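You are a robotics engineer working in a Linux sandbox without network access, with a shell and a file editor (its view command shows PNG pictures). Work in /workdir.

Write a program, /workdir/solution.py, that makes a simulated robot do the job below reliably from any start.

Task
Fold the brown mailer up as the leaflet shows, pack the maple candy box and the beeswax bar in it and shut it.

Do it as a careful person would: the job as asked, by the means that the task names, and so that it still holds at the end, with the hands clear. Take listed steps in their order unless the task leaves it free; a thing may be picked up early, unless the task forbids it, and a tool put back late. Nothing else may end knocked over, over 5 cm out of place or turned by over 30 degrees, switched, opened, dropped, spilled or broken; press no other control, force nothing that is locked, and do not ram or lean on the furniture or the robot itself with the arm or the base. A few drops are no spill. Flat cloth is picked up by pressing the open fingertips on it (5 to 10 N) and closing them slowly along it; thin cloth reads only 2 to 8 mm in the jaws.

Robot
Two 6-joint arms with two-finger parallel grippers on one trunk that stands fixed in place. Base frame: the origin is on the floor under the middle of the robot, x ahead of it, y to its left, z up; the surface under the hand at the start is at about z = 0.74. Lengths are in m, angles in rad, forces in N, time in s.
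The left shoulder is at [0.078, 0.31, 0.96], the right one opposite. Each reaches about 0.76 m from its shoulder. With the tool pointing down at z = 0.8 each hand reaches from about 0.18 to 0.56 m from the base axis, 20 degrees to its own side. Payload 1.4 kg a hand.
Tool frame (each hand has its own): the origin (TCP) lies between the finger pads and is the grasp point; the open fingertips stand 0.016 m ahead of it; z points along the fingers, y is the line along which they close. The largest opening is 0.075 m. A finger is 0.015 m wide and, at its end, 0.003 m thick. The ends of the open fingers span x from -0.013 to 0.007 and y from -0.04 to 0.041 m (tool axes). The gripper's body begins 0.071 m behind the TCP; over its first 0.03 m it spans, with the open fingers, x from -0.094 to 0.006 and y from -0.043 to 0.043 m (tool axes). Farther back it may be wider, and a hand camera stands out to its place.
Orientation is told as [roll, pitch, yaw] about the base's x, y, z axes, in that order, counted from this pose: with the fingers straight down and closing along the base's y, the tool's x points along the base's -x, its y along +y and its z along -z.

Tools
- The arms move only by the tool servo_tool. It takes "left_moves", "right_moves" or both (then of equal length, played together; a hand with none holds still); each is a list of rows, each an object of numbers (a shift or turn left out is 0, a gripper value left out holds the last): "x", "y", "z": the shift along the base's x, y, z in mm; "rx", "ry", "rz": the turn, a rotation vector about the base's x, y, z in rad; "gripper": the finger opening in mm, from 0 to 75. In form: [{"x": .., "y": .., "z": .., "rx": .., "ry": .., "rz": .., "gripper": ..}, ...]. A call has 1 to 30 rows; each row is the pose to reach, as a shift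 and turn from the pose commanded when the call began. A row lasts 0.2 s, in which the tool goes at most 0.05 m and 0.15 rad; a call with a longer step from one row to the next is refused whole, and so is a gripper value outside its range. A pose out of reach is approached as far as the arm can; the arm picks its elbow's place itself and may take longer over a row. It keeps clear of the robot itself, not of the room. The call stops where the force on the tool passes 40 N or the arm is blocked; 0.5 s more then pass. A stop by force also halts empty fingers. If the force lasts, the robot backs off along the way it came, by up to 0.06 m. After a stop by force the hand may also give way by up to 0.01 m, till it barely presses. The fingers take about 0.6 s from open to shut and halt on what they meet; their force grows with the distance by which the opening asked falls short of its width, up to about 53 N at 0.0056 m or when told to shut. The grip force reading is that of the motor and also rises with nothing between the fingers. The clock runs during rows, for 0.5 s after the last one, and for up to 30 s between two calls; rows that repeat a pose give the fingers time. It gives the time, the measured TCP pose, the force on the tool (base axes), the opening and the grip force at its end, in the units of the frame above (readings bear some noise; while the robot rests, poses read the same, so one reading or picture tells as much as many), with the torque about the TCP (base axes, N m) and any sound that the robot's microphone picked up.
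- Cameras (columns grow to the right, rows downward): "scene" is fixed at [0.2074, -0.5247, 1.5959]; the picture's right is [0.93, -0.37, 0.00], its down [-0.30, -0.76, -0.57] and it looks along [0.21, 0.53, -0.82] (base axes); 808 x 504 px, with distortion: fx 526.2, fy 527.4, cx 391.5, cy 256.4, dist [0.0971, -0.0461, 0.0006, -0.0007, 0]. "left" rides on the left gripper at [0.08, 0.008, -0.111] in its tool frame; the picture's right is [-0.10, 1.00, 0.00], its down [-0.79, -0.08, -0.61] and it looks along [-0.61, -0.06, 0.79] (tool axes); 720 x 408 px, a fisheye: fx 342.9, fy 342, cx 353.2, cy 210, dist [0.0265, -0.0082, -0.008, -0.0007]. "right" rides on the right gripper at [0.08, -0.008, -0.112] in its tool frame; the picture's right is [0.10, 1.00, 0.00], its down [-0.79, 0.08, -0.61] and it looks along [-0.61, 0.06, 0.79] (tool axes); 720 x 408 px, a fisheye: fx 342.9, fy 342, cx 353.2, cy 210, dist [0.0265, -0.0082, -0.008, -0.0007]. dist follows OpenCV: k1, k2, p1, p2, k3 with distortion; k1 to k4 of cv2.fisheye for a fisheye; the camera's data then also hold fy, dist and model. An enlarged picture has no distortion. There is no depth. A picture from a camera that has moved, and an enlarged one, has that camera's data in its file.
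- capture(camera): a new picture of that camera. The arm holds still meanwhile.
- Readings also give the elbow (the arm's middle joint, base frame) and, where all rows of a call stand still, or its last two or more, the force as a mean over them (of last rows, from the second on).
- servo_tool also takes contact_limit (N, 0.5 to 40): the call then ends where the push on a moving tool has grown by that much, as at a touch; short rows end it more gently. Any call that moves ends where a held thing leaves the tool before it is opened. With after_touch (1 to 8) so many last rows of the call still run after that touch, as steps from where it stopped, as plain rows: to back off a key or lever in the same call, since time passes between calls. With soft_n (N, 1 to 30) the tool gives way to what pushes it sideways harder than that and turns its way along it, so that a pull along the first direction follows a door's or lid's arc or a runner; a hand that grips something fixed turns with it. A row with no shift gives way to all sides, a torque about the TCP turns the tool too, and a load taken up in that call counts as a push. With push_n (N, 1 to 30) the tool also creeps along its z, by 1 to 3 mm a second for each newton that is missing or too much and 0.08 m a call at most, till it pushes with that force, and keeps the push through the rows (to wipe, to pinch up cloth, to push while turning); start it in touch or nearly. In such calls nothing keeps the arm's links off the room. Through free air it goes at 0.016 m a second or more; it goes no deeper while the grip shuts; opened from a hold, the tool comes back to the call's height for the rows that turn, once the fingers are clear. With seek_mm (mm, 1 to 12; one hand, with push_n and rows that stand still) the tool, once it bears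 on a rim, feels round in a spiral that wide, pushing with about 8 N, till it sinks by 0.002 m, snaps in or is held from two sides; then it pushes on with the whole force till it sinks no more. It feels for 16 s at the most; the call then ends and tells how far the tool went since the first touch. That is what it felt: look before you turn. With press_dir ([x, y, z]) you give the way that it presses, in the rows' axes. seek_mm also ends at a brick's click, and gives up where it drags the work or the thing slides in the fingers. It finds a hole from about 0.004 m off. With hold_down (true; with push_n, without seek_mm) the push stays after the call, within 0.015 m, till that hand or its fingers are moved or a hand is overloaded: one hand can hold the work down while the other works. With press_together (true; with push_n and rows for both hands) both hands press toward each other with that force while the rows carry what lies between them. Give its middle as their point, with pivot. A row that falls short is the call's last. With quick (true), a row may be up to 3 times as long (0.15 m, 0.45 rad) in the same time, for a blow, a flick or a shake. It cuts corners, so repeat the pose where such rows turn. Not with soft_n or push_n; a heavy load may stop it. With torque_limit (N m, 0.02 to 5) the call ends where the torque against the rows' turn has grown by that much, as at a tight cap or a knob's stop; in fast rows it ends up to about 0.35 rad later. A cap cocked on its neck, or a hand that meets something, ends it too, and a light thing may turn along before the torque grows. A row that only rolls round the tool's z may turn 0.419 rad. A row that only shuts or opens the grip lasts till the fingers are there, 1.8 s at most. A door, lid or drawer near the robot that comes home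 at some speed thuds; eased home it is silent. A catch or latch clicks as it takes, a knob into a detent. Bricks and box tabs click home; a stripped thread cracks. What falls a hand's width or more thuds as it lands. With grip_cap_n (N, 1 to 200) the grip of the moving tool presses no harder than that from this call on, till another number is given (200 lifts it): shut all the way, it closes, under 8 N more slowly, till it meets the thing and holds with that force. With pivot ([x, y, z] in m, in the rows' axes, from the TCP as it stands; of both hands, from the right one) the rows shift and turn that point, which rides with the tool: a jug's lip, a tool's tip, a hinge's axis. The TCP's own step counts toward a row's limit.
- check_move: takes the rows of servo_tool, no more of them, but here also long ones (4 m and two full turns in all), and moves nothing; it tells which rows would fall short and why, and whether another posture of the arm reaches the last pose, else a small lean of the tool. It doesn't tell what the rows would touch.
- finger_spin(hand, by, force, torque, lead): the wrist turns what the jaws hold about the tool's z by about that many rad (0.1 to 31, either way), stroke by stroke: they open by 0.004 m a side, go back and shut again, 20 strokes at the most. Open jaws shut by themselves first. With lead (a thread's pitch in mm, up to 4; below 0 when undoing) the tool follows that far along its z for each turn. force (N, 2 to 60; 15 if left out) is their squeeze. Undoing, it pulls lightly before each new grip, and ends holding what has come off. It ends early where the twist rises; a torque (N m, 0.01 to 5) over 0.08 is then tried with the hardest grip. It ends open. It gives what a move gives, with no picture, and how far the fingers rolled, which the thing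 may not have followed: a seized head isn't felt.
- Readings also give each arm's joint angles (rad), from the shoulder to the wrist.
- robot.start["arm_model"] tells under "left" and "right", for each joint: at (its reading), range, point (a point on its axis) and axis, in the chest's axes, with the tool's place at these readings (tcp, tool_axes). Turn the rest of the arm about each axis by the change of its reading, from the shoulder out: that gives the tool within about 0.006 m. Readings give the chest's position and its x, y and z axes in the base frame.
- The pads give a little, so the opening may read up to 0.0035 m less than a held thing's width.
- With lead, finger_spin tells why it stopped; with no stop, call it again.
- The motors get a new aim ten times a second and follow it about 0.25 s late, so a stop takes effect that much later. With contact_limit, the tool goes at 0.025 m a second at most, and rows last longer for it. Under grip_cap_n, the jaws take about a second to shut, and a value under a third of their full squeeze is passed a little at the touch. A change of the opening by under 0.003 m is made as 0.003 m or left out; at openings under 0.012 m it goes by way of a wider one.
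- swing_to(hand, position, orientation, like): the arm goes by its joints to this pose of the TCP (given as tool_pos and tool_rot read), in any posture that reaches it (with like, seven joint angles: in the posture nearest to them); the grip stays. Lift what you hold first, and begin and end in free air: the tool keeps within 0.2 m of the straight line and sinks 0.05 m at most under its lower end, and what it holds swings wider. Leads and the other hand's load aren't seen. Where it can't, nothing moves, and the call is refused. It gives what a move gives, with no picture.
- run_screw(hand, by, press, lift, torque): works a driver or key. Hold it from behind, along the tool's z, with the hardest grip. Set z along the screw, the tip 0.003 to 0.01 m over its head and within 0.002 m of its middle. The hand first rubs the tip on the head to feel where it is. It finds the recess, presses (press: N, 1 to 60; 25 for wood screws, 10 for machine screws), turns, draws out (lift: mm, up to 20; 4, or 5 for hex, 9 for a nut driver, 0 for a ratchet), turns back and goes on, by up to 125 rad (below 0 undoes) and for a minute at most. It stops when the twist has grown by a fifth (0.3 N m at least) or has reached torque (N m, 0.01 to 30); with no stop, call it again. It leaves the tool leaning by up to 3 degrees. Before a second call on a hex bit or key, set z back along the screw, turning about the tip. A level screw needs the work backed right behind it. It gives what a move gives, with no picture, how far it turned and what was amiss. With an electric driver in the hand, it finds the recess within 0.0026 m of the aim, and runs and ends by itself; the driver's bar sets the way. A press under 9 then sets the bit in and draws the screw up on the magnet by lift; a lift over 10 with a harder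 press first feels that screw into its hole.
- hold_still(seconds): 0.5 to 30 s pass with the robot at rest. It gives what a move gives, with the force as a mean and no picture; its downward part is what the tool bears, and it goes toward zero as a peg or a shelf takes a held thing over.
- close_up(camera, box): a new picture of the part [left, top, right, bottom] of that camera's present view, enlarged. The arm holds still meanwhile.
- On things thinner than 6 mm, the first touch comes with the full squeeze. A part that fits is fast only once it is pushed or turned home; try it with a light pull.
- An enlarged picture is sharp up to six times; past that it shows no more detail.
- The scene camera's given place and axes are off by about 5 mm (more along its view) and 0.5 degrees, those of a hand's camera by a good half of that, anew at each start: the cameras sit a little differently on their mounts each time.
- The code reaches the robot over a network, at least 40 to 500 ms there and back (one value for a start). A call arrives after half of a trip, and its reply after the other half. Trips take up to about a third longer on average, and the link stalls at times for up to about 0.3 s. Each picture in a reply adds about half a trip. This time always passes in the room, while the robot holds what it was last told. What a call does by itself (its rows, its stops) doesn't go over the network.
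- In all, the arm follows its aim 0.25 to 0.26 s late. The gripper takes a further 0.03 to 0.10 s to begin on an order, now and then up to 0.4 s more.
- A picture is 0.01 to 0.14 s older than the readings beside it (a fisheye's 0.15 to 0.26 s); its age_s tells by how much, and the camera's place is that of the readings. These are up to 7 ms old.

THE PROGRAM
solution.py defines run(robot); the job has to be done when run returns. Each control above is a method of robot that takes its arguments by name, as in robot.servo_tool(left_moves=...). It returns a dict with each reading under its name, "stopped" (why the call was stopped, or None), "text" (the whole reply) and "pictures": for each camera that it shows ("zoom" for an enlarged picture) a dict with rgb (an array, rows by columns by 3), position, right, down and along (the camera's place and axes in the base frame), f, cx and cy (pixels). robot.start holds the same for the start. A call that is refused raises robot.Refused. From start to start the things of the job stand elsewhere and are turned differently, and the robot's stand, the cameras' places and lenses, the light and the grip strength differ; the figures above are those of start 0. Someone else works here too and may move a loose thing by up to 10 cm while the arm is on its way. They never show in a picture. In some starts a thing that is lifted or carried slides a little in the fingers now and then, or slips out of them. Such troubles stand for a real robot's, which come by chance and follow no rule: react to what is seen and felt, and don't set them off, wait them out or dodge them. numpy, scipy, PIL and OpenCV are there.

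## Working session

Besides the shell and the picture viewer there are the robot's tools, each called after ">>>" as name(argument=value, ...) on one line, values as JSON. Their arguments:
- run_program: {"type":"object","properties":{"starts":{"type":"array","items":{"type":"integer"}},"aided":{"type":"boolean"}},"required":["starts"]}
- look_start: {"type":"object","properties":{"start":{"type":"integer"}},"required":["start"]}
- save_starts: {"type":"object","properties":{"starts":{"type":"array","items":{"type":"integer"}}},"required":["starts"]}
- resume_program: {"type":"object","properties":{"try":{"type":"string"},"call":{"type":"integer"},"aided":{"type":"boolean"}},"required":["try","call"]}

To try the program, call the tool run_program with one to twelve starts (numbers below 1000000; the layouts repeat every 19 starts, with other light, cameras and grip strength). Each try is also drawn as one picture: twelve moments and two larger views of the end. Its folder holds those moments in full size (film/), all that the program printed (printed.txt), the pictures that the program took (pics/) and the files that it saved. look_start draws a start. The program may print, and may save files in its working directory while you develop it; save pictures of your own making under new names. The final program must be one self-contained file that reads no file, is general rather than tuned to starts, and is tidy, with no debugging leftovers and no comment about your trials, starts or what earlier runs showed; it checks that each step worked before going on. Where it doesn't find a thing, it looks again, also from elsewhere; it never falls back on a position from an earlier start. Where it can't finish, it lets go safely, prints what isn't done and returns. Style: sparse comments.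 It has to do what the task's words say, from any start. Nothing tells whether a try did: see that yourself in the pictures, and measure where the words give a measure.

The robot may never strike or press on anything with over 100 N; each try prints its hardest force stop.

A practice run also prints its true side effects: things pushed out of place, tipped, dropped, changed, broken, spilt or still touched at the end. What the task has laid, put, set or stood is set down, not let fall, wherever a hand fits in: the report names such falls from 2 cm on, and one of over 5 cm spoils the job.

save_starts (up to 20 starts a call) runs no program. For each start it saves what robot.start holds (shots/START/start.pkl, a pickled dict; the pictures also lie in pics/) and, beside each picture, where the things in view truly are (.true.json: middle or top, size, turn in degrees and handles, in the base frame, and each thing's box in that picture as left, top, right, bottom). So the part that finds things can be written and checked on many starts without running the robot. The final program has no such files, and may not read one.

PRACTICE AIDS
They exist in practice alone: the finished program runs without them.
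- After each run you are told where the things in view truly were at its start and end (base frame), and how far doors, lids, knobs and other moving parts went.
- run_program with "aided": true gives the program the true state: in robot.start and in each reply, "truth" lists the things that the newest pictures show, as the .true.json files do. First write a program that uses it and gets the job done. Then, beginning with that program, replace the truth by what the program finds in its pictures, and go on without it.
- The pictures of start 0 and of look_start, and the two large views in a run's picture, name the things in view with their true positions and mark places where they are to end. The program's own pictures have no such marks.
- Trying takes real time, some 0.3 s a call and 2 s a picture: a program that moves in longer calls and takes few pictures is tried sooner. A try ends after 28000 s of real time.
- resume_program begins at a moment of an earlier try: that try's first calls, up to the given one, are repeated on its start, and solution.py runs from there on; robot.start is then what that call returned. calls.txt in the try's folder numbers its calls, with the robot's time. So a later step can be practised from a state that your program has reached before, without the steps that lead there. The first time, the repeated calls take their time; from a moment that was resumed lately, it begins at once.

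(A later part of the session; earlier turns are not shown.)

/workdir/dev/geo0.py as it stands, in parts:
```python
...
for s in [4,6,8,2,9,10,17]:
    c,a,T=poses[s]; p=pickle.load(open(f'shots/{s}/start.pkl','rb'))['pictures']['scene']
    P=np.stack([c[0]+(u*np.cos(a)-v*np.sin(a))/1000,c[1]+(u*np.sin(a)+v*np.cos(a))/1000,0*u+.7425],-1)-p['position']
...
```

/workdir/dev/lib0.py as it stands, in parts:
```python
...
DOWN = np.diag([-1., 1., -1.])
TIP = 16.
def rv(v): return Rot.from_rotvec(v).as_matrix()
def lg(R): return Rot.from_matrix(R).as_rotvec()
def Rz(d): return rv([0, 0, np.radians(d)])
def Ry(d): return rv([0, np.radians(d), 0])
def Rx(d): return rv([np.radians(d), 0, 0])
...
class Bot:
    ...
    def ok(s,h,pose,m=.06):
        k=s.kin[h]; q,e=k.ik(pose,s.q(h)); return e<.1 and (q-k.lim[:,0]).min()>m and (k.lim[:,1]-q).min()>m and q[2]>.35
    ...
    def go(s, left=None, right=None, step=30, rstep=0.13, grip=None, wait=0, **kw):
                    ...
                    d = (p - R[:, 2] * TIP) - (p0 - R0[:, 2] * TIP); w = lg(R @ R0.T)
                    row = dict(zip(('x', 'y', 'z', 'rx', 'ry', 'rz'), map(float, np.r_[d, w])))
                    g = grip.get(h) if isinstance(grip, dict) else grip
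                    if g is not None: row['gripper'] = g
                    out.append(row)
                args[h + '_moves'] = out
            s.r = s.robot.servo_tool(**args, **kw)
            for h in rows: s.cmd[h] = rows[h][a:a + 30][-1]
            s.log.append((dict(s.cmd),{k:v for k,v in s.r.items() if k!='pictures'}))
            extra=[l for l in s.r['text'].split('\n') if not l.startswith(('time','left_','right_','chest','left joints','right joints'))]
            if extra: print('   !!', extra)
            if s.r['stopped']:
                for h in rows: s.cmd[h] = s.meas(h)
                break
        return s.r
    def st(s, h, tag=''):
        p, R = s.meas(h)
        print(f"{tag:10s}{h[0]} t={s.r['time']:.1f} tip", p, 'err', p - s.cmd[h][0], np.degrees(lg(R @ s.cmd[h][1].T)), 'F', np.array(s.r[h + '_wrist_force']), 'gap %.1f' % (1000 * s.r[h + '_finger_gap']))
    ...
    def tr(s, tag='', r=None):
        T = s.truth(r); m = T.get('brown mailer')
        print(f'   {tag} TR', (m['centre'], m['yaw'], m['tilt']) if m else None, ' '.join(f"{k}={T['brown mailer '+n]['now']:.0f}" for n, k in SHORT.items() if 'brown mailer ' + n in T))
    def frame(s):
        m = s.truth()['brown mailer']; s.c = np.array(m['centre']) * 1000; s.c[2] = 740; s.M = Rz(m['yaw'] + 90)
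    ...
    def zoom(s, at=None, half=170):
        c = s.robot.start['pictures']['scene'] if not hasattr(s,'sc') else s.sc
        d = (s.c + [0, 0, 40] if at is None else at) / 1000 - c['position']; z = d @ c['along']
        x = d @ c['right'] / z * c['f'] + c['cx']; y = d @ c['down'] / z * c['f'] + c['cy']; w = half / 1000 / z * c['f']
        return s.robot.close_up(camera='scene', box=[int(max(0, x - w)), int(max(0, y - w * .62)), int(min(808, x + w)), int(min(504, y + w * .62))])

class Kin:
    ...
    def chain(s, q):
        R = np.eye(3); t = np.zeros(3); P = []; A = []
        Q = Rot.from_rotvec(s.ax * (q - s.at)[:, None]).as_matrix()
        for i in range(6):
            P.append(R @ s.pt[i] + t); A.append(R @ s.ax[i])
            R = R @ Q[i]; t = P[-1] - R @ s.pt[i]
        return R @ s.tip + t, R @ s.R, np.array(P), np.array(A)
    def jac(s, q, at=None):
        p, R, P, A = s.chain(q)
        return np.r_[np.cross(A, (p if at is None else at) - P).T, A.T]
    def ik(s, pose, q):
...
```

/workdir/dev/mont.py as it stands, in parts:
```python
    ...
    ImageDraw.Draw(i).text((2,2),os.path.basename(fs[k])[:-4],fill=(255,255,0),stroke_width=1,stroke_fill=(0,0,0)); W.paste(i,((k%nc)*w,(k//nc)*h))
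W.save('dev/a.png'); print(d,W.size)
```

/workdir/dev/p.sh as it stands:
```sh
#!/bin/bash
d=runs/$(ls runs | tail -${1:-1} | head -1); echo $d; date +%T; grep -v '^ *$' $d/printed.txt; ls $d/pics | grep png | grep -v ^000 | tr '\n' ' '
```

```bash
cd /workdir && cat > dev/id.py <<'EOF'
import sys,glob; sys.path.insert(0,'dev')
from lib0 import *
np.set_printoptions(precision=1)
am,log=pickle.load(open(glob.glob('runs/006*/**/log.pkl',recursive=True)[0],'rb'))
n=[i for i,(c,r) in enumerate(log) if 'out of reach' in r['text']][0]; print(n)
for h in ['left','right']:
    k=Kin(am[h]); E=[];D=[]; qp=None;W=[]
    for cmd,r in log[:n-1]:
        q=np.array(r[h+'_joint angles'])[k.j]
        qc,e=k.ik(cmd[h],q)
        if qp is not None and np.abs(qc-qp).max()>.005: E.append(q-qc); D.append(q-qq)
        qp=qc; qq=q
    E=np.array(E)*1000;D=np.array(D)*1000
    for j in range(6):
        p=D[:,j]>3;m=D[:,j]<-3
        print(h,j,'moving +: %.1f sd %.1f'%(E[p,j].mean(),E[p,j].std()),' moving -: %.1f sd %.1f'%(E[m,j].mean(),E[m,j].std()))
    if h=='left':
        for e,d in list(zip(E,D))[:14]: print(e,d)
EOF
python3 dev/id.py
cat > dev/cam.py <<'EOF'
import numpy as np, cv2
def proj(p,P):
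    P=np.asarray(P,float)-p['position']; X=P@p['right'];Y=P@p['down'];Z=P@p['along']
    k=p.get('dist')
    if p.get('model')=='fisheye':
        r=np.hypot(X,Y)+1e-12; t=np.arctan2(r,Z); t2=t*t; g=t*(1+t2*(k[0]+t2*(k[1]+t2*(k[2]+t2*k[3]))))/r; x,y=X*g,Y*g
    else:
        x=X/Z;y=Y/Z
        if k is not None:
            r2=x*x+y*y;g=1+k[0]*r2+k[1]*r2**2
            x,y=x*g+2*k[2]*x*y+k[3]*(r2+2*x*x),y*g+k[2]*(r2+2*y*y)+2*k[3]*x*y
    return np.stack([x*p['f']+p['cx'],y*p.get('fy',p['f'])+p['cy']],-1)
def plane(p,z,x0,x1,y0,y1,res):
    X,Y=np.meshgrid(np.arange(x1,x0,-res),np.arange(y1,y0,-res),indexing='ij')
    m=proj(p,np.stack([X,Y,X*0+z],-1)).astype('f')
    return cv2.remap(p['rgb'],m[...,0],m[...,1],cv2.INTER_LINEAR)
EOF
cat > dev/t.py <<'EOF'
import sys; sys.path.insert(0,'dev')
from cam import *
import pickle
from scipy.optimize import least_squares
S=lambda s:pickle.load(open(f'shots/{s}/start.pkl','rb'))['pictures']['scene']
def back(s,px,z):
    return least_squares(lambda x:proj(S(s),[x[0],x[1],z])-px,[.2,0]).x
for s,px in ((6,(200,140)),(6,(78,187)),(7,(1022-808,140)),(7,(912-808,184)),(4,(600,1158-1008)),(4,(730,1185-1008)),(3,(1346-808,608-504)),(3,(1276-808,917-504)),(3,(1441-808,966-504))):
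    print(s,[back(s,px,z).round(3) for z in (.88,.893,.91)])
ims=[plane(S(s),.74,0.05,.85,-.6,.6,.004) for s in range(19)]; ims.append(ims[0]*0)
for s,im in enumerate(ims):
    cv2.putText(im,str(s),(2,12),0,.45,(255,255,0))
    for x in (.2,.4,.6): 
        for y in (-.3,0,.3): cv2.circle(im,(int((.6-y)/.004),int((.85-x)/.004)),1,(0,255,0),-1)
cv2.imwrite('dev/a.png',np.vstack([np.hstack(ims[i:i+5]) for i in range(0,20,5)])[...,::-1])
EOF
python3 dev/t.py
```

```text
61
left 0 moving +: -5.5 sd 2.6  moving -: 1.1 sd 2.5
left 1 moving +: -20.0 sd 4.4  moving -: 13.9 sd 12.5
left 2 moving +: -7.1 sd 4.4  moving -: 15.3 sd 6.3
left 3 moving +: -14.1 sd 6.3  moving -: 15.3 sd 8.5
left 4 moving +: -12.4 sd 4.2  moving -: 13.1 sd 2.7
left 5 moving +: -15.0 sd 4.3  moving -: 9.2 sd 2.9
[ -1.6 -26.1  24.  -15.   17.4 -14.3] [ 609.  871. -819.  183. -688.  450.]
[ -4.7 -31.3  22.4 -25.3  16.  -16.1] [  19.   50. -139.   54.   -7.   26.]
[ -8.6  24.1 -12.   11.4 -15.7 -16.3] [ 201. -677.  970. -646.  651.  319.]
[ -9.4  17.9 -11.9   9.5 -14.1 -15. ] [  2. -56.  49.  -1.   2.   4.]
[ -0.8 -17.8  14.2 -11.3  14.9   6.5] [  -35.   360.  -587.   305.  -719. -1339.]
[ -1.9 -21.8  18.8   5.1  14.9   2. ] [  0.  35. -17.  -2.   0.  -3.]
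[ -4.7 -18.7   3.9 -10.7 -13.4   8.7] [ 143.  253. -407.  356.  432. -492.]
[ -4.1   1.1  -7.7  13.7 -13.1   8.3] [  2.   0.  47. -15.   0.   1.]
[  3.7  22.2  -8.6  17.2   9.5 -17.7] [  -51.  -511.  1001. -1192.  -183.   887.]
[ 6.4 14.9 -1.2  4.4 12.5 -7.1] [ -3. -77.  69.  -2.   0.   5.]
[ -6.3  13.1  -6.8  -7.7 -11.6 -12.2] [ 59. -68. 136.  61. 532. 176.]
[ -5.9 -18.6  19.6  13.4  -9.4  -9.4] [  5.  43. -10. -17.   4.   7.]
[ -3.1 -21.9  18.6 -10.6  10.7  13.1] [ 159.  107. -258.  125. -194. -214.]
[ 3.7 14.3 -6.3 18.7  9.1 12.4] [ -2.  -2.  56. -12.  -5.  -9.]
right 0 moving +: -7.0 sd 4.3  moving -: 5.3 sd 4.1
right 1 moving +: -20.2 sd 3.7  moving -: 18.6 sd 12.3
right 2 moving +: -10.6 sd 10.1  moving -: 14.9 sd 5.5
right 3 moving +: -15.2 sd 7.7  moving -: 14.3 sd 8.6
right 4 moving +: -12.0 sd 2.9  moving -: 12.0 sd 3.4
right 5 moving +: -12.5 sd 4.4  moving -: 12.0 sd 3.5
6 [array([0.165, 0.414]), array([0.164, 0.4  ]), array([0.162, 0.383])]
6 [array([-0.079,  0.427]), array([-0.076,  0.413]), array([-0.073,  0.395])]
7 [array([0.184, 0.459]), array([0.184, 0.444]), array([0.183, 0.423])]
7 [array([-0.071,  0.435]), array([-0.067,  0.42 ]), array([-0.062,  0.4  ])]
4 [array([ 0.168, -0.402]), array([ 0.169, -0.386]), array([ 0.17 , -0.365])]
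4 [array([-0.063, -0.404]), array([-0.058, -0.387]), array([-0.052, -0.366])]
3 [array([ 0.183, -0.392]), array([ 0.183, -0.372]), array([ 0.184, -0.345])]
3 [array([0.164, 0.45 ]), array([0.164, 0.455]), array([0.165, 0.461])]
3 [array([-0.071,  0.436]), array([-0.066,  0.442]), array([-0.06 ,  0.448])]
```

View /workdir/dev/a.png

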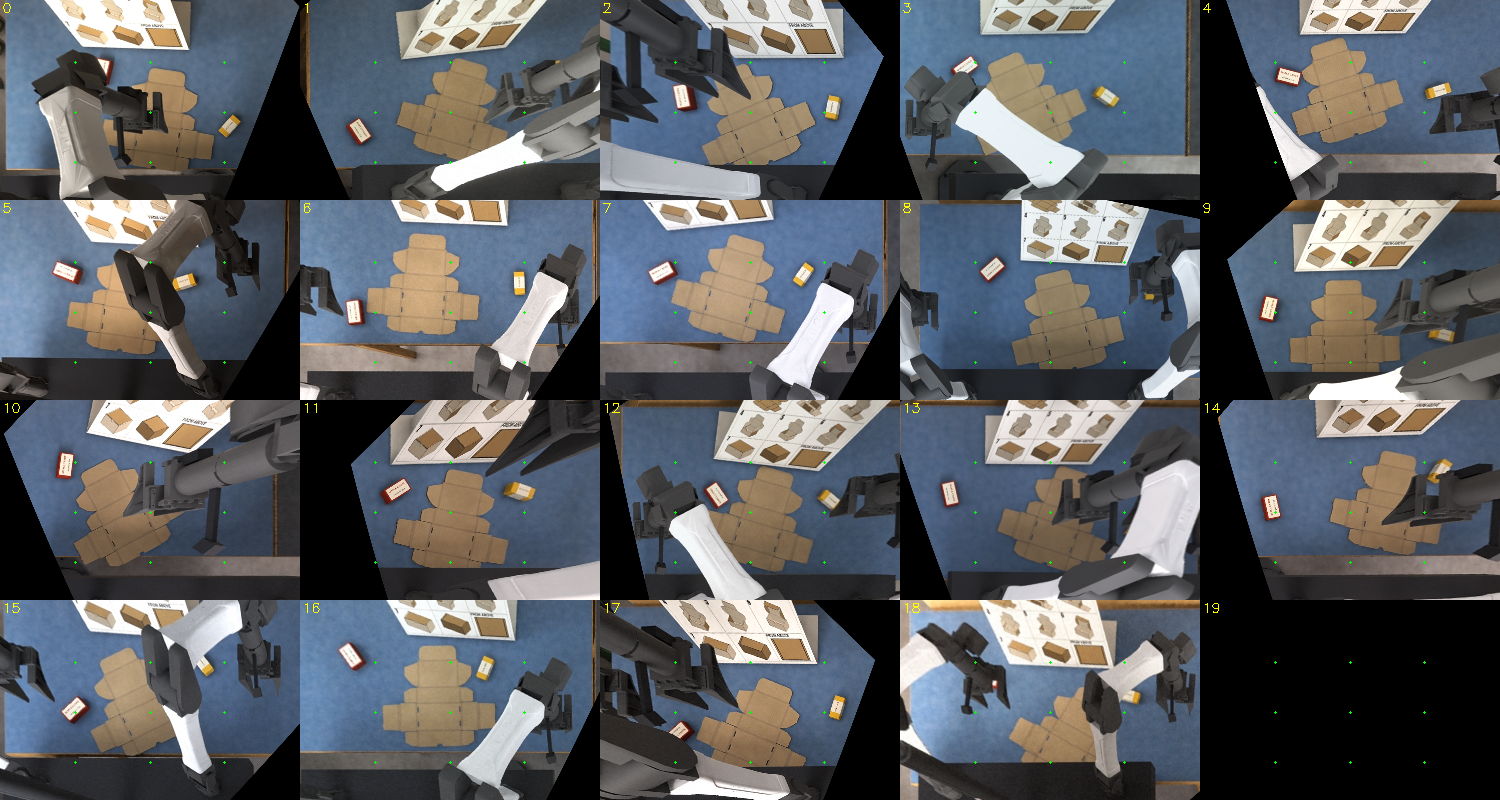

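```bash
cd /workdir && cat > dev/e4.py <<'EOF'
def run(robot):
    b=Bot(robot); b.frame(); P=b.P
    RL=Rx(-25)
    gap=60
    def Q(u,z,tilt):
        R=Ry(-tilt)@Rz(90); o=R@[0,-gap/2,0]
        return P(u+o[0],-55,z+o[2],R)
    b.go(left=P(30,60,100,RL),right=Q(-126,60,22),grip={'left':0,'right':gap})
    b.go(left=P(30,60,-22,RL),right=Q(-126,-5,22),step=12); b.st('left'); b.st('right')
    for u,z in ((-112,-3),(-100,2),(-92,8),(-90,16),(-90,24),(-90,32)):
        b.go(right=Q(u,z,22),step=3); b.st('right'); b.tr()
    def A(a,r=50): return Q(-54-r*np.cos(np.radians(a)),r*np.sin(np.radians(a)),np.interp(a,[50,130],[22,5]))
    for a in (45,70,90,110,130,145):
        b.go(right=[A(x) for x in range(45,a+1,5)]); b.tr(f'at {a}'); b.st('right')
        if a==110: b.zoom()
        b.go(right=[A(x) for x in range(a,20,-10)]); b.tr('released')
        b.r=robot.hold_still(seconds=3); b.tr('later')
    b.r=robot.hold_still(seconds=20); b.tr('later')
    b.zoom()
    pickle.dump((robot.start['arm_model'],b.log),open('log.pkl','wb'))
    print(' '*2500)
EOF
sed -i "s/'left joints','right joints'/'left joints','right joints','stops so'/" dev/lib0.py; cat dev/lib0.py dev/e4.py > solution.py
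```

```text
(no output)
```

>>> run_program(starts=[4], aided=true)

```text
start 4: the program ran to its end; ended at 89 s after 29 calls; force stops 0; side effects: gift box is still touched; picture: runs/007_start4/film.png
truly, at the start (base frame, m): brown mailer middle [0.419, 0.02, 0.741], turned -72.0 degrees; maple candy box middle [0.542, 0.26, 0.749], turned -105.0 degrees; brown mailer inside top [0.423, 0.021, 0.743], turned -72.0 degrees; beeswax bar middle [0.485, -0.336, 0.748], turned 107.0 degrees; brown mailer right front ear middle [0.372, -0.109, 0.741], turned to -0.0 degrees (shut 90.0, open 0.0); brown mailer front wall middle [0.338, -0.006, 0.741], turned to 0.0 degrees (shut 90.0, open 0.0); brown mailer right outer wall middle [0.455, -0.094, 0.741], turned to -0.0 degrees (shut 90.0, open 0.0); brown mailer right wall top middle [0.466, -0.128, 0.741], turned to 0.0 degrees (shut 90.0, open 0.0); brown mailer right inner wall middle [0.476, -0.16, 0.741], turned to 0.0 degrees (shut 90.0, open 0.0); brown mailer left front ear middle [0.306, 0.098, 0.741], turned to -0.0 degrees (shut 90.0, open 0.0); brown mailer right back ear middle [0.532, -0.058, 0.741], turned to 0.0 degrees (shut 90.0, open 0.0); brown mailer back wall middle [0.5, 0.046, 0.741], turned to -0.0 degrees (shut 90.0, open 0.0); brown mailer left outer wall middle [0.382, 0.134, 0.741], turned to -0.0 degrees (shut 90.0, open 0.0); brown mailer left inner wall middle [0.361, 0.2, 0.741], turned to 0.0 degrees (shut 90.0, open 0.0); brown mailer left wall top middle [0.372, 0.167, 0.741], turned to 0.0 degrees (shut 90.0, open 0.0); brown mailer right lid wing middle [0.611, -0.024, 0.741], turned to 0.0 degrees (shut 90.0, open 0.0)
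truly, at the end (base frame, m): brown mailer middle [0.432, 0.01, 0.741], turned -67.0 degrees; maple candy box middle [0.542, 0.26, 0.749], turned -105.0 degrees; brown mailer inside top [0.435, 0.012, 0.743], turned -67.0 degrees; beeswax bar middle [0.485, -0.336, 0.748], turned 107.0 degrees; brown mailer front wall middle [0.354, -0.023, 0.742], turned to -0.0 degrees (shut 90.0, open 0.0); brown mailer left back ear middle [0.466, 0.144, 0.742], turned to 0.0 degrees (shut 90.0, open 0.0); brown mailer left outer wall middle [0.384, 0.121, 0.741], turned to 0.0 degrees (shut 90.0, open 0.0); brown mailer right front ear middle [0.398, -0.123, 0.742], turned to 0.0 degrees (shut 90.0, open 0.0); brown mailer back wall middle [0.51, 0.044, 0.741], turned to 0.0 degrees (shut 90.0, open 0.0); brown mailer left wall top middle [0.37, 0.153, 0.742], turned to -0.0 degrees (shut 90.0, open 0.0); brown mailer left inner wall middle [0.357, 0.184, 0.742], turned to 0.0 degrees (shut 90.0, open 0.0); brown mailer right outer wall middle [0.479, -0.1, 0.742], turned to -0.0 degrees (shut 90.0, open 0.0); brown mailer left front ear middle [0.311, 0.077, 0.741], turned to 0.0 degrees (shut 90.0, open 0.0); brown mailer left lid wing middle [0.548, 0.17, 0.742], turned to 0.0 degrees (shut 90.0, open 0.0); brown mailer lid middle [0.587, 0.078, 0.741], turned to -0.0 degrees (shut 90.0, open 0.0); brown mailer right wall top middle [0.493, -0.132, 0.742], turned to 0.0 degrees (shut 90.0, open 0.0)
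truly, parts that move: brown mailer right front ear turns from 90 (shut) to 0 (open) degrees: -0 at the start, -0 to -0 on the way, 0 at the end; brown mailer front wall turns from 90 (shut) to 0 (open) degrees: 0 at the start, 0 to 0 on the way, -0 at the end; brown mailer right outer wall turns from 90 (shut) to 0 (open) degrees: -0 at the start, -0 to -0 on the way, -0 at the end; brown mailer right wall top turns from 90 (shut) to 0 (open) degrees: 0 at the start, 0 to 0 on the way, 0 at the end; brown mailer right inner wall turns from 90 (shut) to 0 (open) degrees: 0 at the start, 0 to 0 on the way, 0 at the end; brown mailer left front ear turns from 90 (shut) to 0 (open) degrees: -0 at the start, -0 to -0 on the way, 0 at the end; brown mailer right back ear turns from 90 (shut) to 0 (open) degrees: 0 at the start, 0 to 0 on the way, 0 at the end; brown mailer back wall turns from 90 (shut) to 0 (open) degrees: -0 at the start, -0 to -0 on the way, 0 at the end
```

```bash
cd /workdir && dev/p.sh | sed -E 's/ [A-Za-z]+=-?0\b//g'
```

```text
runs/007_start4
08:34:09
          l t=6.6 tip [436.6  85.1 743.3] err [ 7.6 -1.2 25.3] [-1.1 -1.3 -0.2] F [-2.   2.8  7. ] gap 0.0
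          r t=6.6 tip [343.1 -62.  751.6] err [0.5 0.6 5.3] [ 0.4  0.1 -0.6] F [0.  0.1 1.7] gap 60.1
          r t=8.2 tip [350.6 -58.7 751.5] err [-5.3 -0.3  3.2] [ 0.  -0.  -0.1] F [-2.3 -1.7  2.9] gap 60.1
    TR ([0.425, 0.013, 0.742], -70.0, 0)
          r t=9.8 tip [362.3 -55.6 755.1] err [-5.  -1.   1.8] [-0.2 -0.1 -0.3] F [-0.8 -0.2  1.2] gap 60.1
    TR ([0.431, 0.011, 0.742], -67.0, 0)
          r t=11.2 tip [374.5 -50.6 763.3] err [-0.5  1.6  4. ] [ 0.4 -0.9 -0.3] F [-0.9 -1.2  0.8] gap 60.1
    TR ([0.431, 0.011, 0.742], -67.0, 0)
          r t=12.5 tip [373.1 -52.3 764.5] err [-3.8 -0.7 -2.8] [-0.3 -0.3 -0.3] F [-1.1 -0.9  0.1] gap 60.1
    TR ([0.431, 0.011, 0.742], -67.0, 0)
          r t=13.7 tip [372.2 -54.2 766.6] err [-4.6 -2.7 -8.6] [-1.2  0.3 -0.2] F [-0.8 -0.3 -0.5] gap 60.1
    TR ([0.431, 0.011, 0.742], -67.0, 0)
          r t=14.9 tip [371.4 -56.  772. ] err [ -5.5  -4.5 -11.3] [-1.4  0.6 -0.2] F [-0.6  0.  -1.1] gap 60.1
    TR ([0.431, 0.011, 0.742], -67.0, 0)
   at 45 TR ([0.431, 0.011, 0.741], -67.0, 0)
          r t=15.8 tip [372.3 -54.6 775.9] err [ -5.2  -3.3 -10.7] [-1.3  0.6 -0.2] F [-0.3  0.  -0.6] gap 60.1
   released TR ([0.431, 0.011, 0.741], -67.0, 0)
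   later TR ([0.431, 0.011, 0.741], -67.0, 0)
   at 70 TR ([0.431, 0.011, 0.741], -67.0, 0)
          r t=22.5 tip [394.7 -43.4 801. ] err [-0.9  2.1  4.8] [ 0.5 -1.2 -0.3] F [-1.3 -2.2  0.8] gap 60.1
   released TR ([0.432, 0.011, 0.741], -67.0, 0)
   later TR ([0.432, 0.011, 0.741], -67.0, 0)
   at 90 TR ([0.432, 0.011, 0.741], -67.0, 0)
          r t=30.4 tip [413.6 -37.1 802.7] err [1.2 2.9 5.7] [ 0.7 -1.5 -0.2] F [-2.1 -1.1  0.4] gap 60.1
   released TR ([0.432, 0.011, 0.741], -67.0, 0)
   later TR ([0.432, 0.011, 0.741], -67.0, 0)
   at 110 TR ([0.432, 0.011, 0.741], -67.0, 0)
          r t=39.4 tip [430.7 -32.2 798.7] err [1.7 2.3 6.9] [ 0.7 -1.4 -0.5] F [-2.4 -1.5  0.6] gap 60.1
   released TR ([0.432, 0.011, 0.741], -67.0, 0)
   later TR ([0.432, 0.011, 0.741], -67.0, 0)
   at 130 TR ([0.432, 0.011, 0.741], -67.0, 0)
          r t=49.9 tip [444.6 -26.  787.2] err [1.  3.8 6.3] [ 0.7 -1.5 -0.1] F [-2.5 -1.1  0.3] gap 60.1
   released TR ([0.432, 0.011, 0.741], -67.0, 0)
   later TR ([0.432, 0.011, 0.741], -67.0, 0)
   at 145 TR ([0.432, 0.011, 0.741], -67.0, 0)
          r t=61.1 tip [451.8 -22.9 778.7] err [-0.2  4.2  7.4] [ 0.5 -1.1 -0.2] F [-2.5 -1.9  0.2] gap 60.1
   released TR ([0.432, 0.011, 0.741], -67.0, 0)
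   later TR ([0.432, 0.01, 0.741], -67.0, 0)
   later TR ([0.432, 0.01, 0.741], -67.0, 0)
024_zoom.png 039_zoom.png 
```

```bash
cd /workdir && cat > dev/e5.py <<'EOF'
def run(robot):
    b=Bot(robot); rng=np.random.default_rng(0); D=[]
    H=('left','right')
    for it,(x,y,R) in enumerate(((400,520,np.eye(3)),(330,500,Rx(-25)@Rz(-60)))):
        Mi=np.diag([1,-1,1])
        pose=lambda h,z:(np.array([x,y if h=='left' else -y+90,740.+z]),(R if h=='left' else Mi@R@Mi)@DOWN)
        b.go(**{h:pose(h,60) for h in H},grip=0)
        b.go(**{h:pose(h,-8) for h in H},step=10)
        q0={h:b.q(h) for h in H}
        for i in range(14):
            tg={};qc={}
            for h in H:
                J=b.kin[h].jac(q0[h]); fz=rng.uniform(6,20); F=np.r_[rng.uniform(-.35,.35,2)*fz,-fz]
                qc[h]=q0[h]+J[:3].T@F/1000/np.array([80,80,80,15,15,15]); tg[h]=b.kin[h].chain(qc[h])[:2]
            b.go(**tg,step=12)
            b.r=robot.hold_still(seconds=1)
            D.append((qc,{k:v for k,v in b.r.items() if k!='pictures'}))
        b.go(**{h:pose(h,60) for h in H})
    pickle.dump((robot.start['arm_model'],D),open('log.pkl','wb'))
EOF
cat dev/lib0.py dev/e5.py > solution.py
cat > dev/id.py <<'EOF'
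import sys,glob; sys.path.insert(0,'dev')
from lib0 import *
np.set_printoptions(precision=3)
am,log=pickle.load(open(glob.glob('runs/008*/**/log.pkl',recursive=True)[0],'rb'))
for h in ['left','right']:
    k=Kin(am[h]); E=[];T=[];D=[];qq=None;Z=[]
    for qc,r in log:
        q=np.array(r[h+'_joint angles'])[k.j]; p=np.array(r[h+'_tool_pos'])*1000
        J=k.jac(q,p); J[:3]/=1000
        T.append(J.T@np.r_[r[h+'_mean force'],r[h+'_ft_torque']]); E.append(q-qc[h]); D.append(q-(q if qq is None else qq)); qq=q
        Z.append(np.r_[k.chain(q)[0],r[h+'_mean force']])
    E=np.array(E);T=np.array(T);D=np.array(D)
    for j in range(6):
        A=np.c_[T[:,j],-np.clip(D[:,j]/.002,-1,1),np.ones(len(T))]; c=np.linalg.lstsq(A,E[:,j],rcond=None)[0]
        print(h,j,'kp %.1f fr %.4f off %.4f'%(1/c[0],c[1],c[2]),'res %.4f of %.4f'%(np.std(A@c-E[:,j]),E[:,j].std()))
    if h=='left': print(np.array(Z)[:10].round(1))
EOF
```

```text
(no output)
```

>>> run_program(starts=[16])

```text
start 16: the program ran to its end; ended at 96 s after 62 calls; force stops 0; side effects: none; picture: runs/008_start16/film.png
truly, at the start (base frame, m): brown mailer middle [0.371, 0.026, 0.741], turned -89.0 degrees; maple candy box middle [0.602, 0.358, 0.749], turned 35.0 degrees; brown mailer inside top [0.375, 0.027, 0.743], turned -89.0 degrees; beeswax bar middle [0.559, -0.158, 0.748], turned 157.0 degrees; brown mailer right inner wall middle [0.375, -0.163, 0.741], turned to 0.0 degrees (shut 90.0, open 0.0); brown mailer right wall top middle [0.374, -0.128, 0.741], turned to 0.0 degrees (shut 90.0, open 0.0); end wall middle [0.415, -0.78, 0.798], turned -90.0 degrees; brown mailer left inner wall middle [0.367, 0.216, 0.741], turned to 0.0 degrees (shut 90.0, open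 0.0); brown mailer right front ear middle [0.289, -0.084, 0.741], turned to -0.0 degrees (shut 90.0, open 0.0); brown mailer right outer wall middle [0.374, -0.094, 0.741], turned to -0.0 degrees (shut 90.0, open 0.0); comb frame middle [0.415, -0.82, 0.792], turned -90.0 degrees; brown mailer left wall top middle [0.368, 0.181, 0.741], turned to 0.0 degrees (shut 90.0, open 0.0)
truly, at the end (base frame, m): brown mailer middle [0.371, 0.026, 0.741], turned -89.0 degrees; maple candy box middle [0.602, 0.358, 0.749], turned 35.0 degrees; brown mailer inside top [0.375, 0.027, 0.743], turned -89.0 degrees; beeswax bar middle [0.559, -0.158, 0.748], turned 157.0 degrees; brown mailer right inner wall middle [0.375, -0.163, 0.741], turned to 0.0 degrees (shut 90.0, open 0.0); brown mailer right wall top middle [0.374, -0.128, 0.741], turned to 0.0 degrees (shut 90.0, open 0.0); brown mailer left inner wall middle [0.367, 0.216, 0.741], turned to 0.0 degrees (shut 90.0, open 0.0); brown mailer right outer wall middle [0.374, -0.094, 0.741], turned to -0.0 degrees (shut 90.0, open 0.0); brown mailer left wall top middle [0.368, 0.181, 0.741], turned to 0.0 degrees (shut 90.0, open 0.0); brown mailer right front ear middle [0.289, -0.084, 0.741], turned to -0.0 degrees (shut 90.0, open 0.0); brown mailer right back ear middle [0.457, -0.081, 0.741], turned to 0.0 degrees (shut 90.0, open 0.0); brown mailer left outer wall middle [0.369, 0.146, 0.741], turned to -0.0 degrees (shut 90.0, open 0.0); brown mailer left front ear middle [0.285, 0.133, 0.741], turned to -0.0 degrees (shut 90.0, open 0.0); brown mailer left back ear middle [0.453, 0.137, 0.741], turned to 0.0 degrees (shut 90.0, open 0.0); brown mailer right lid wing middle [0.543, -0.07, 0.741], turned to 0.0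 degrees (shut 90.0, open 0.0); brown mailer left lid wing middle [0.539, 0.13, 0.741], turned to 0.0 degrees (shut 90.0, open 0.0)
truly, parts that move: brown mailer right inner wall turns from 90 (shut) to 0 (open) degrees: 0 at the start, 0 to 0 on the way, 0 at the end; brown mailer right wall top turns from 90 (shut) to 0 (open) degrees: 0 at the start, 0 to 0 on the way, 0 at the end; brown mailer left inner wall turns from 90 (shut) to 0 (open) degrees: 0 at the start, 0 to 0 on the way, 0 at the end; brown mailer right front ear turns from 90 (shut) to 0 (open) degrees: -0 at the start, -0 to -0 on the way, -0 at the end; brown mailer right outer wall turns from 90 (shut) to 0 (open) degrees: -0 at the start, -0 to -0 on the way, -0 at the end; brown mailer left wall top turns from 90 (shut) to 0 (open) degrees: 0 at the start, 0 to 0 on the way, 0 at the end; brown mailer right back ear turns from 90 (shut) to 0 (open) degrees: 0 at the start, 0 to 0 on the way, 0 at the end; brown mailer left outer wall turns from 90 (shut) to 0 (open) degrees: -0 at the start, -0 to -0 on the way, -0 at the end
```

```bash
cd /workdir && dev/p.sh; python3 dev/id.py
```

```text
runs/008_start16
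08:35:53
left 0 kp 70.0 fr 0.0007 off -0.0015 res 0.0021 of 0.0123
left 1 kp 97.1 fr 0.0087 off -0.0140 res 0.0076 of 0.0204
left 2 kp 82.7 fr 0.0012 off -0.0000 res 0.0055 of 0.0164
left 3 kp 10.9 fr 0.0010 off -0.0116 res 0.0130 of 0.0488
left 4 kp 11.3 fr 0.0018 off 0.0025 res 0.0051 of 0.0385
left 5 kp 10.9 fr -0.0012 off -0.0013 res 0.0024 of 0.0091
[[398.5 520.3 739.    3.1   3.6  14.8]
 [400.9 522.4 739.   -1.9  -1.2  12.1]
 [396.5 524.5 739.1   4.3  -2.5  15.6]
 [400.1 520.9 739.5   0.3   2.1   9.9]
 [398.4 526.1 739.5   0.3  -3.4  11. ]
 [400.  520.8 738.8   1.6   2.8  15.2]
 [399.5 525.4 739.4  -2.7  -2.6   8.4]
 [399.7 522.5 739.4   1.1   0.3  12.2]
 [401.1 524.  740.5  -1.7  -1.    5.4]
 [398.5 523.4 739.6   1.9   0.1  10.2]]
right 0 kp 79.2 fr 0.0002 off 0.0002 res 0.0022 of 0.0092
right 1 kp 93.2 fr 0.0054 off -0.0067 res 0.0067 of 0.0187
right 2 kp 88.9 fr 0.0017 off -0.0034 res 0.0047 of 0.0156
right 3 kp 12.6 fr 0.0022 off -0.0015 res 0.0119 of 0.0410
right 4 kp 11.9 fr 0.0008 off 0.0011 res 0.0054 of 0.0317
right 5 kp 12.7 fr -0.0013 off -0.0004 res 0.0024 of 0.0085
```

```bash
cd /workdir && cat > dev/flat.py <<'EOF'
import sys; sys.path.insert(0,'dev')
from lib0 import *
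from cam import *
import glob
from scipy.optimize import least_squares
from scipy.ndimage import map_coordinates
half=[(-106.5,0),(-109.5,7),(-116.5,10),(-116.5,85),(-114.5,86),(-113,110),(-98,134),(-58,134),(-56.5,110),(-54.5,110),(-54.5,151),(-51,151.5),(-48,220),(-39,220),(-37,222.5),(-19,222.5),(-17,220),(17,220),(19,222.5),(37,222.5),(39,220),(48,220),(51,151.5),(54.5,151),(54.5,110),(56.5,110),(58,134),(98,134),(113,110),(115,86),(117,85),(119,77),(123,93),(132,108),(146,121),(163,131),(196,131),(214,78),(221.6,77),(222,72),(258,72),(268,69),(275,62),(278,52),(278,0)]
OUT=np.array(half+[(u,-v) for u,v in half[-2:0:-1]])
def samples(step=5):
    P=[];N=[]
    for a,b in zip(OUT,np.roll(OUT,-1,0)):
        L=np.linalg.norm(b-a); n=int(round(L/step))
        for i in range(n):
            p=a+(b-a)*(i+.5)/n
            if 53<abs(p[0])<59 and abs(p[1])<136: continue
            P.append(np.r_[p,1.5]); N.append(np.r_[-(b-a)[1],(b-a)[0],0]/L)
    return np.array(P),np.array(N)
def fit(p,c,M,verbose=False):
    im=cv2.GaussianBlur(p['rgb'].astype('f'),(0,0),.7); ch=(im[...,0]-im[...,2])/(im[...,0]+im[...,2]+10)
    P,N=samples()
    pr=lambda c,M,P:proj(p,(c+P@M.T)/1000)
    for rad in (40,30,20,14,10,6,4,4):
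        x=pr(c,M,P); T=pr(c,M,P+np.cross(N,[0,0,1]))-x; n=np.c_[-T[:,1],T[:,0]]; n/=np.linalg.norm(n,axis=1)[:,None]
        n*=np.sign(((pr(c,M,P+N)-x)*n).sum(1))[:,None]
        t=np.arange(-rad-3,rad+3.1,.5); X=x[:,None]+t[None,:,None]*n[:,None]
        V=map_coordinates(ch,[X[...,1],X[...,0]],order=1,cval=0)
        good=(V[:,:-13]>.1)&(V[:,13:]<-.1)&(V[:,6:-7]>-.02)&(V[:,7:-6]<=-.02)
        tt=t[6:-7]; cost=np.where(good,np.abs(tt),1e3); i=cost.argmin(1); ok=cost.min(1)<1e3
        a=V[np.arange(len(V)),i+6];b=V[np.arange(len(V)),i+7]
        y=x+n*(tt[i]+.5*(a+.02)/(a-b+1e-9))[:,None]
        f=lambda z:((pr(c+z[:3],rv(z[3:]/200)@M,P[ok])-y[ok])*n[ok]).sum(1)
        s=least_squares(lambda z:np.r_[f(z),z*.02*rad/4],np.zeros(6),loss='soft_l1',f_scale=rad/8); r=f(s.x)
        c=c+s.x[:3];M=rv(s.x[3:]/200)@M
    return c,M,ok.sum(),np.median(abs(r))
if __name__=='__main__':
    shots=pickle.load(open(glob.glob('runs/006*/**/shots.pkl',recursive=True)[0],'rb'))
    c0,a,_=pickle.load(open('dev/poses.pkl','rb'))[1]; c0=c0*1000;c0[2]=740;M0=Rz(np.degrees(a)); ims=[];res=[]
    for h,(cmd,r),p in shots:
        c,M,n,e=fit(p,c0,M0)
        R = Rot.from_euler('xyz', r[h + '_tool_rot']).as_matrix() @ DOWN; tip=np.array(r[h + '_tool_pos']) * 1000 + R[:, 2] * TIP
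        dR=M0@M.T; tt=c0+dR@(tip-c)
        print(h[0],n,'%.2f'%e,'tip err',tt-tip,'rot',np.degrees(lg(dR)),'tool',R.T@(tt-tip),R.T@np.degrees(lg(dR)),np.array(r[h+'_joint angles']))
        res.append((h,r,tt-tip,lg(dR),n,e))
        u,v=np.meshgrid(np.arange(300,-130,-.25),np.arange(240,-240,-.25),indexing='ij')
        m=proj(p,(c+np.stack([u,v,u*0+2.7],-1)@M.T)/1000).astype('f')
        if n>60 and e<.6: ims.append(cv2.remap(p['rgb'],m[...,0],m[...,1],cv2.INTER_LINEAR))
    acc=0;W=0
    for im in ims:
        im=im.astype('f'); w=(abs(im[...,0]-im[...,2])>22).astype('uint8'); w=cv2.morphologyEx(w,cv2.MORPH_CLOSE,np.ones((25,25))); w=cv2.erode(w,np.ones((9,9)))[...,None]; acc=acc+im*w;W=W+w
    acc=acc+acc[:,::-1];W=W+W[:,::-1]
    im=(acc/(W+1e-3)).astype('uint8')[:,:1000].copy()
    for u,v in half: cv2.circle(im,(int((240-v)*4),int((300-u)*4)),2,(255,0,0),-1)
    cv2.imwrite('dev/a.png',np.rot90(im[...,::-1],-1)); pickle.dump(res,open('dev/hid1.pkl','wb'))
EOF
python3 dev/flat.py
```

```text
l 188 0.50 tip err [-2.2  5.6  5.7] rot [1.7 7.3 1.3] tool [ 4.8  1.5 -6.6] [-0.   5.2 -5.6] [0.3 1.  0.  1.1 1.3 0.9 0.1]
l 192 0.38 tip err [ 1.7 14.1 -4.9] rot [3.1 6.7 1.4] tool [-1.1 14.5  3.7] [-3.2  6.6 -1.7] [0.5 0.4 0.  2.  0.7 1.5 0.5]
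l 229 0.32 tip err [-1.1 10.3 -2.3] rot [3.  7.3 1.4] tool [ 9.5  0.8 -4.6] [ 3.9  2.8 -6.4] [ 0.5  0.7  0.   1.4  1.   0.8 -0.9]
l 204 0.18 tip err [-11.2  14.2  -0.2] rot [3.6 6.8 1.8] tool [  9.5 -15.3   0.9] [ 6.8  0.4 -3.9] [ 0.6  1.   0.   1.   1.3  1.3 -1.3]
l 229 0.32 tip err [ -0.8  15.1 -16.8] rot [3.4 7.3 0.5] tool [21.3  7.1  3. ] [ 3.4  5.6 -4.7] [ 0.6  0.5  0.   2.   0.1  1.1 -0.5]
l 188 0.38 tip err [  2.   18.6 -13.1] rot [3.5 7.8 1. ] tool [17.3 11.9  9. ] [ 3.4  7.8 -1.3] [ 0.6  0.3  0.   2.3  0.2  1.6 -0.3]
l 67 0.77 tip err [  5.3 -26.    4.8] rot [20.8  4.2 -4.6] tool [-26.   -2.1   6.7] [ 0.7 20.9  6.2] [ 0.8  0.5  0.   2.   0.3  1.4 -0.5]
l 208 0.31 tip err [ 4.9 11.9  3.4] rot [4.  5.9 1.7] tool [ 8.2  8.7 -5.9] [ 3.3  5.5 -3.4] [ 0.6  0.7  0.   1.4  1.3  1.3 -0.5]
l 200 0.23 tip err [-6.9 17.4 -7.9] rot [3.7 6.9 1.5] tool [18.9 -6.8  3.2] [ 6.2  3.7 -3.3] [ 0.6  0.8  0.   1.2  1.   1.3 -0.9]
l 204 0.36 tip err [-4.1 12.2 -8.6] rot [3.  7.5 1.1] tool [13.3 -7.6  1.9] [ 6.5  1.  -4.9] [ 0.5  0.3  0.   2.3  0.4  1.1 -1.3]
l 215 0.48 tip err [  4.4  19.1 -12.3] rot [3.4 6.7 0.8] tool [ 6.7 21.7  4.3] [-1.   7.  -2.7] [0.6 0.3 0.  2.  0.5 1.3 0.2]
l 177 0.28 tip err [ 5.5 13.4 -4.1] rot [2.3 7.3 1.2] tool [ 2.1 14.2 -4.3] [ 1.2  5.7 -5.1] [ 0.4  0.5  0.   1.8  0.7  1.  -0.1]
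l 219 0.35 tip err [-5.2  6.7 -8.1] rot [1.9 7.8 1.1] tool [ 9.9 -5.6  3.1] [ 5.9  1.6 -5.3] [ 0.4  0.4  0.   2.1  0.4  1.  -1.2]
l 215 0.25 tip err [  1.4  16.8 -22.8] rot [3.6 7.3 0.3] tool [27.8 -2.5  4.6] [ 5.5  3.9 -4.6] [ 0.6  0.3  0.   2.2 -0.   1.1 -0.8]
r 214 0.30 tip err [ 2.8  0.7 -4.1] rot [-3.  -1.4  2.4] tool [-1.4 -1.1  4.7] [ 2.3  1.4 -3.1] [ 0.7  0.2  0.   2.2  0.6  1.8 -0.4]
r 206 0.29 tip err [-2.1  2.9 -8.5] rot [-2.7 -2.2  2.3] tool [ 3.6 -0.5  8.5] [ 2.1  1.7 -3.1] [ 0.4  0.7  0.   1.7  0.5  1.  -0.4]
r 146 0.44 tip err [-1.3  2.9 -8. ] rot [-2.7 -1.6  2.2] tool [ 1.3 -1.4  8.3] [ 2.4 -1.1 -2.8] [0.4 0.7 0.  1.7 0.5 1.2 0.7]
r 157 0.31 tip err [ 0.9 -1.2 -6.1] rot [-3.  -2.   1.7] tool [2.3 1.5 5.7] [ 2.1  1.3 -3.1] [ 0.9  0.5  0.   2.   0.3  1.9 -0.5]
r 163 0.40 tip err [-0.6  4.4 -5. ] rot [-2.4 -1.   3.4] tool [1.3 4.5 4.8] [ 2.3 -1.7 -3.2] [0.4 0.8 0.  1.3 1.1 1.6 0.7]
r 247 0.63 tip err [ 3.8  0.2 -6.6] rot [-2.2 -0.8  3.2] tool [-2.   2.3  6.9] [ 1.  -1.9 -3.4] [0.8 0.4 0.  1.9 0.9 1.8 1.3]
r 183 0.43 tip err [-2.6  6.5 -6.2] rot [-2.8 -1.4  2.5] tool [2.3 1.4 8.9] [ 3.  -0.9 -2.5] [0.3 0.6 0.  1.6 0.9 1.  0.6]
r 209 0.25 tip err [ 1.5 -0.  -6.7] rot [-3.1 -1.6  1.7] tool [ 2.1 -1.   6.5] [ 2.1  1.  -3.1] [ 0.6  0.3  0.   2.2  0.1  1.5 -0.1]
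r 203 0.24 tip err [ 4.9 -0.8 -6.7] rot [-3.  -2.4  1.4] tool [ 3.6 -3.9  6.5] [ 1.7  2.1 -3.2] [ 0.8  0.1  0.   2.5 -0.1  1.4 -0.5]
r 201 0.56 tip err [-1.6  2.8 -8.5] rot [-2.  -1.9  3.3] tool [-0.2 -1.4  9. ] [ 2.1 -1.3 -3.5] [0.3 0.4 0.  2.  0.7 1.1 0.7]
r 198 0.44 tip err [-0.7  5.1 -4.5] rot [-2.2 -0.7  3.1] tool [1.5 3.5 5.7] [ 2.5 -1.2 -2.8] [0.3 0.7 0.  1.5 1.  1.3 0.7]
r 220 0.35 tip err [ 2.4  0.2 -6.4] rot [-2.6 -1.4  2.4] tool [-1.1 -0.7  6.7] [ 2.5 -0.2 -2.9] [0.7 0.3 0.  2.1 0.5 1.6 0.2]
r 256 0.36 tip err [ 0.4  2.3 -6.8] rot [-2.6 -2.   2.5] tool [ 1.1 -0.8  7. ] [ 0.9  2.6 -3. ] [ 0.4  0.4  0.   2.1  0.5  1.1 -1. ]
r 212 0.25 tip err [ 1.2  1.6 -8.5] rot [-3.1 -1.9  1.7] tool [ 3.9 -0.5  7.8] [ 1.3  2.  -3.2] [ 0.4  0.3  0.   2.1  0.2  1.1 -0.6]
```

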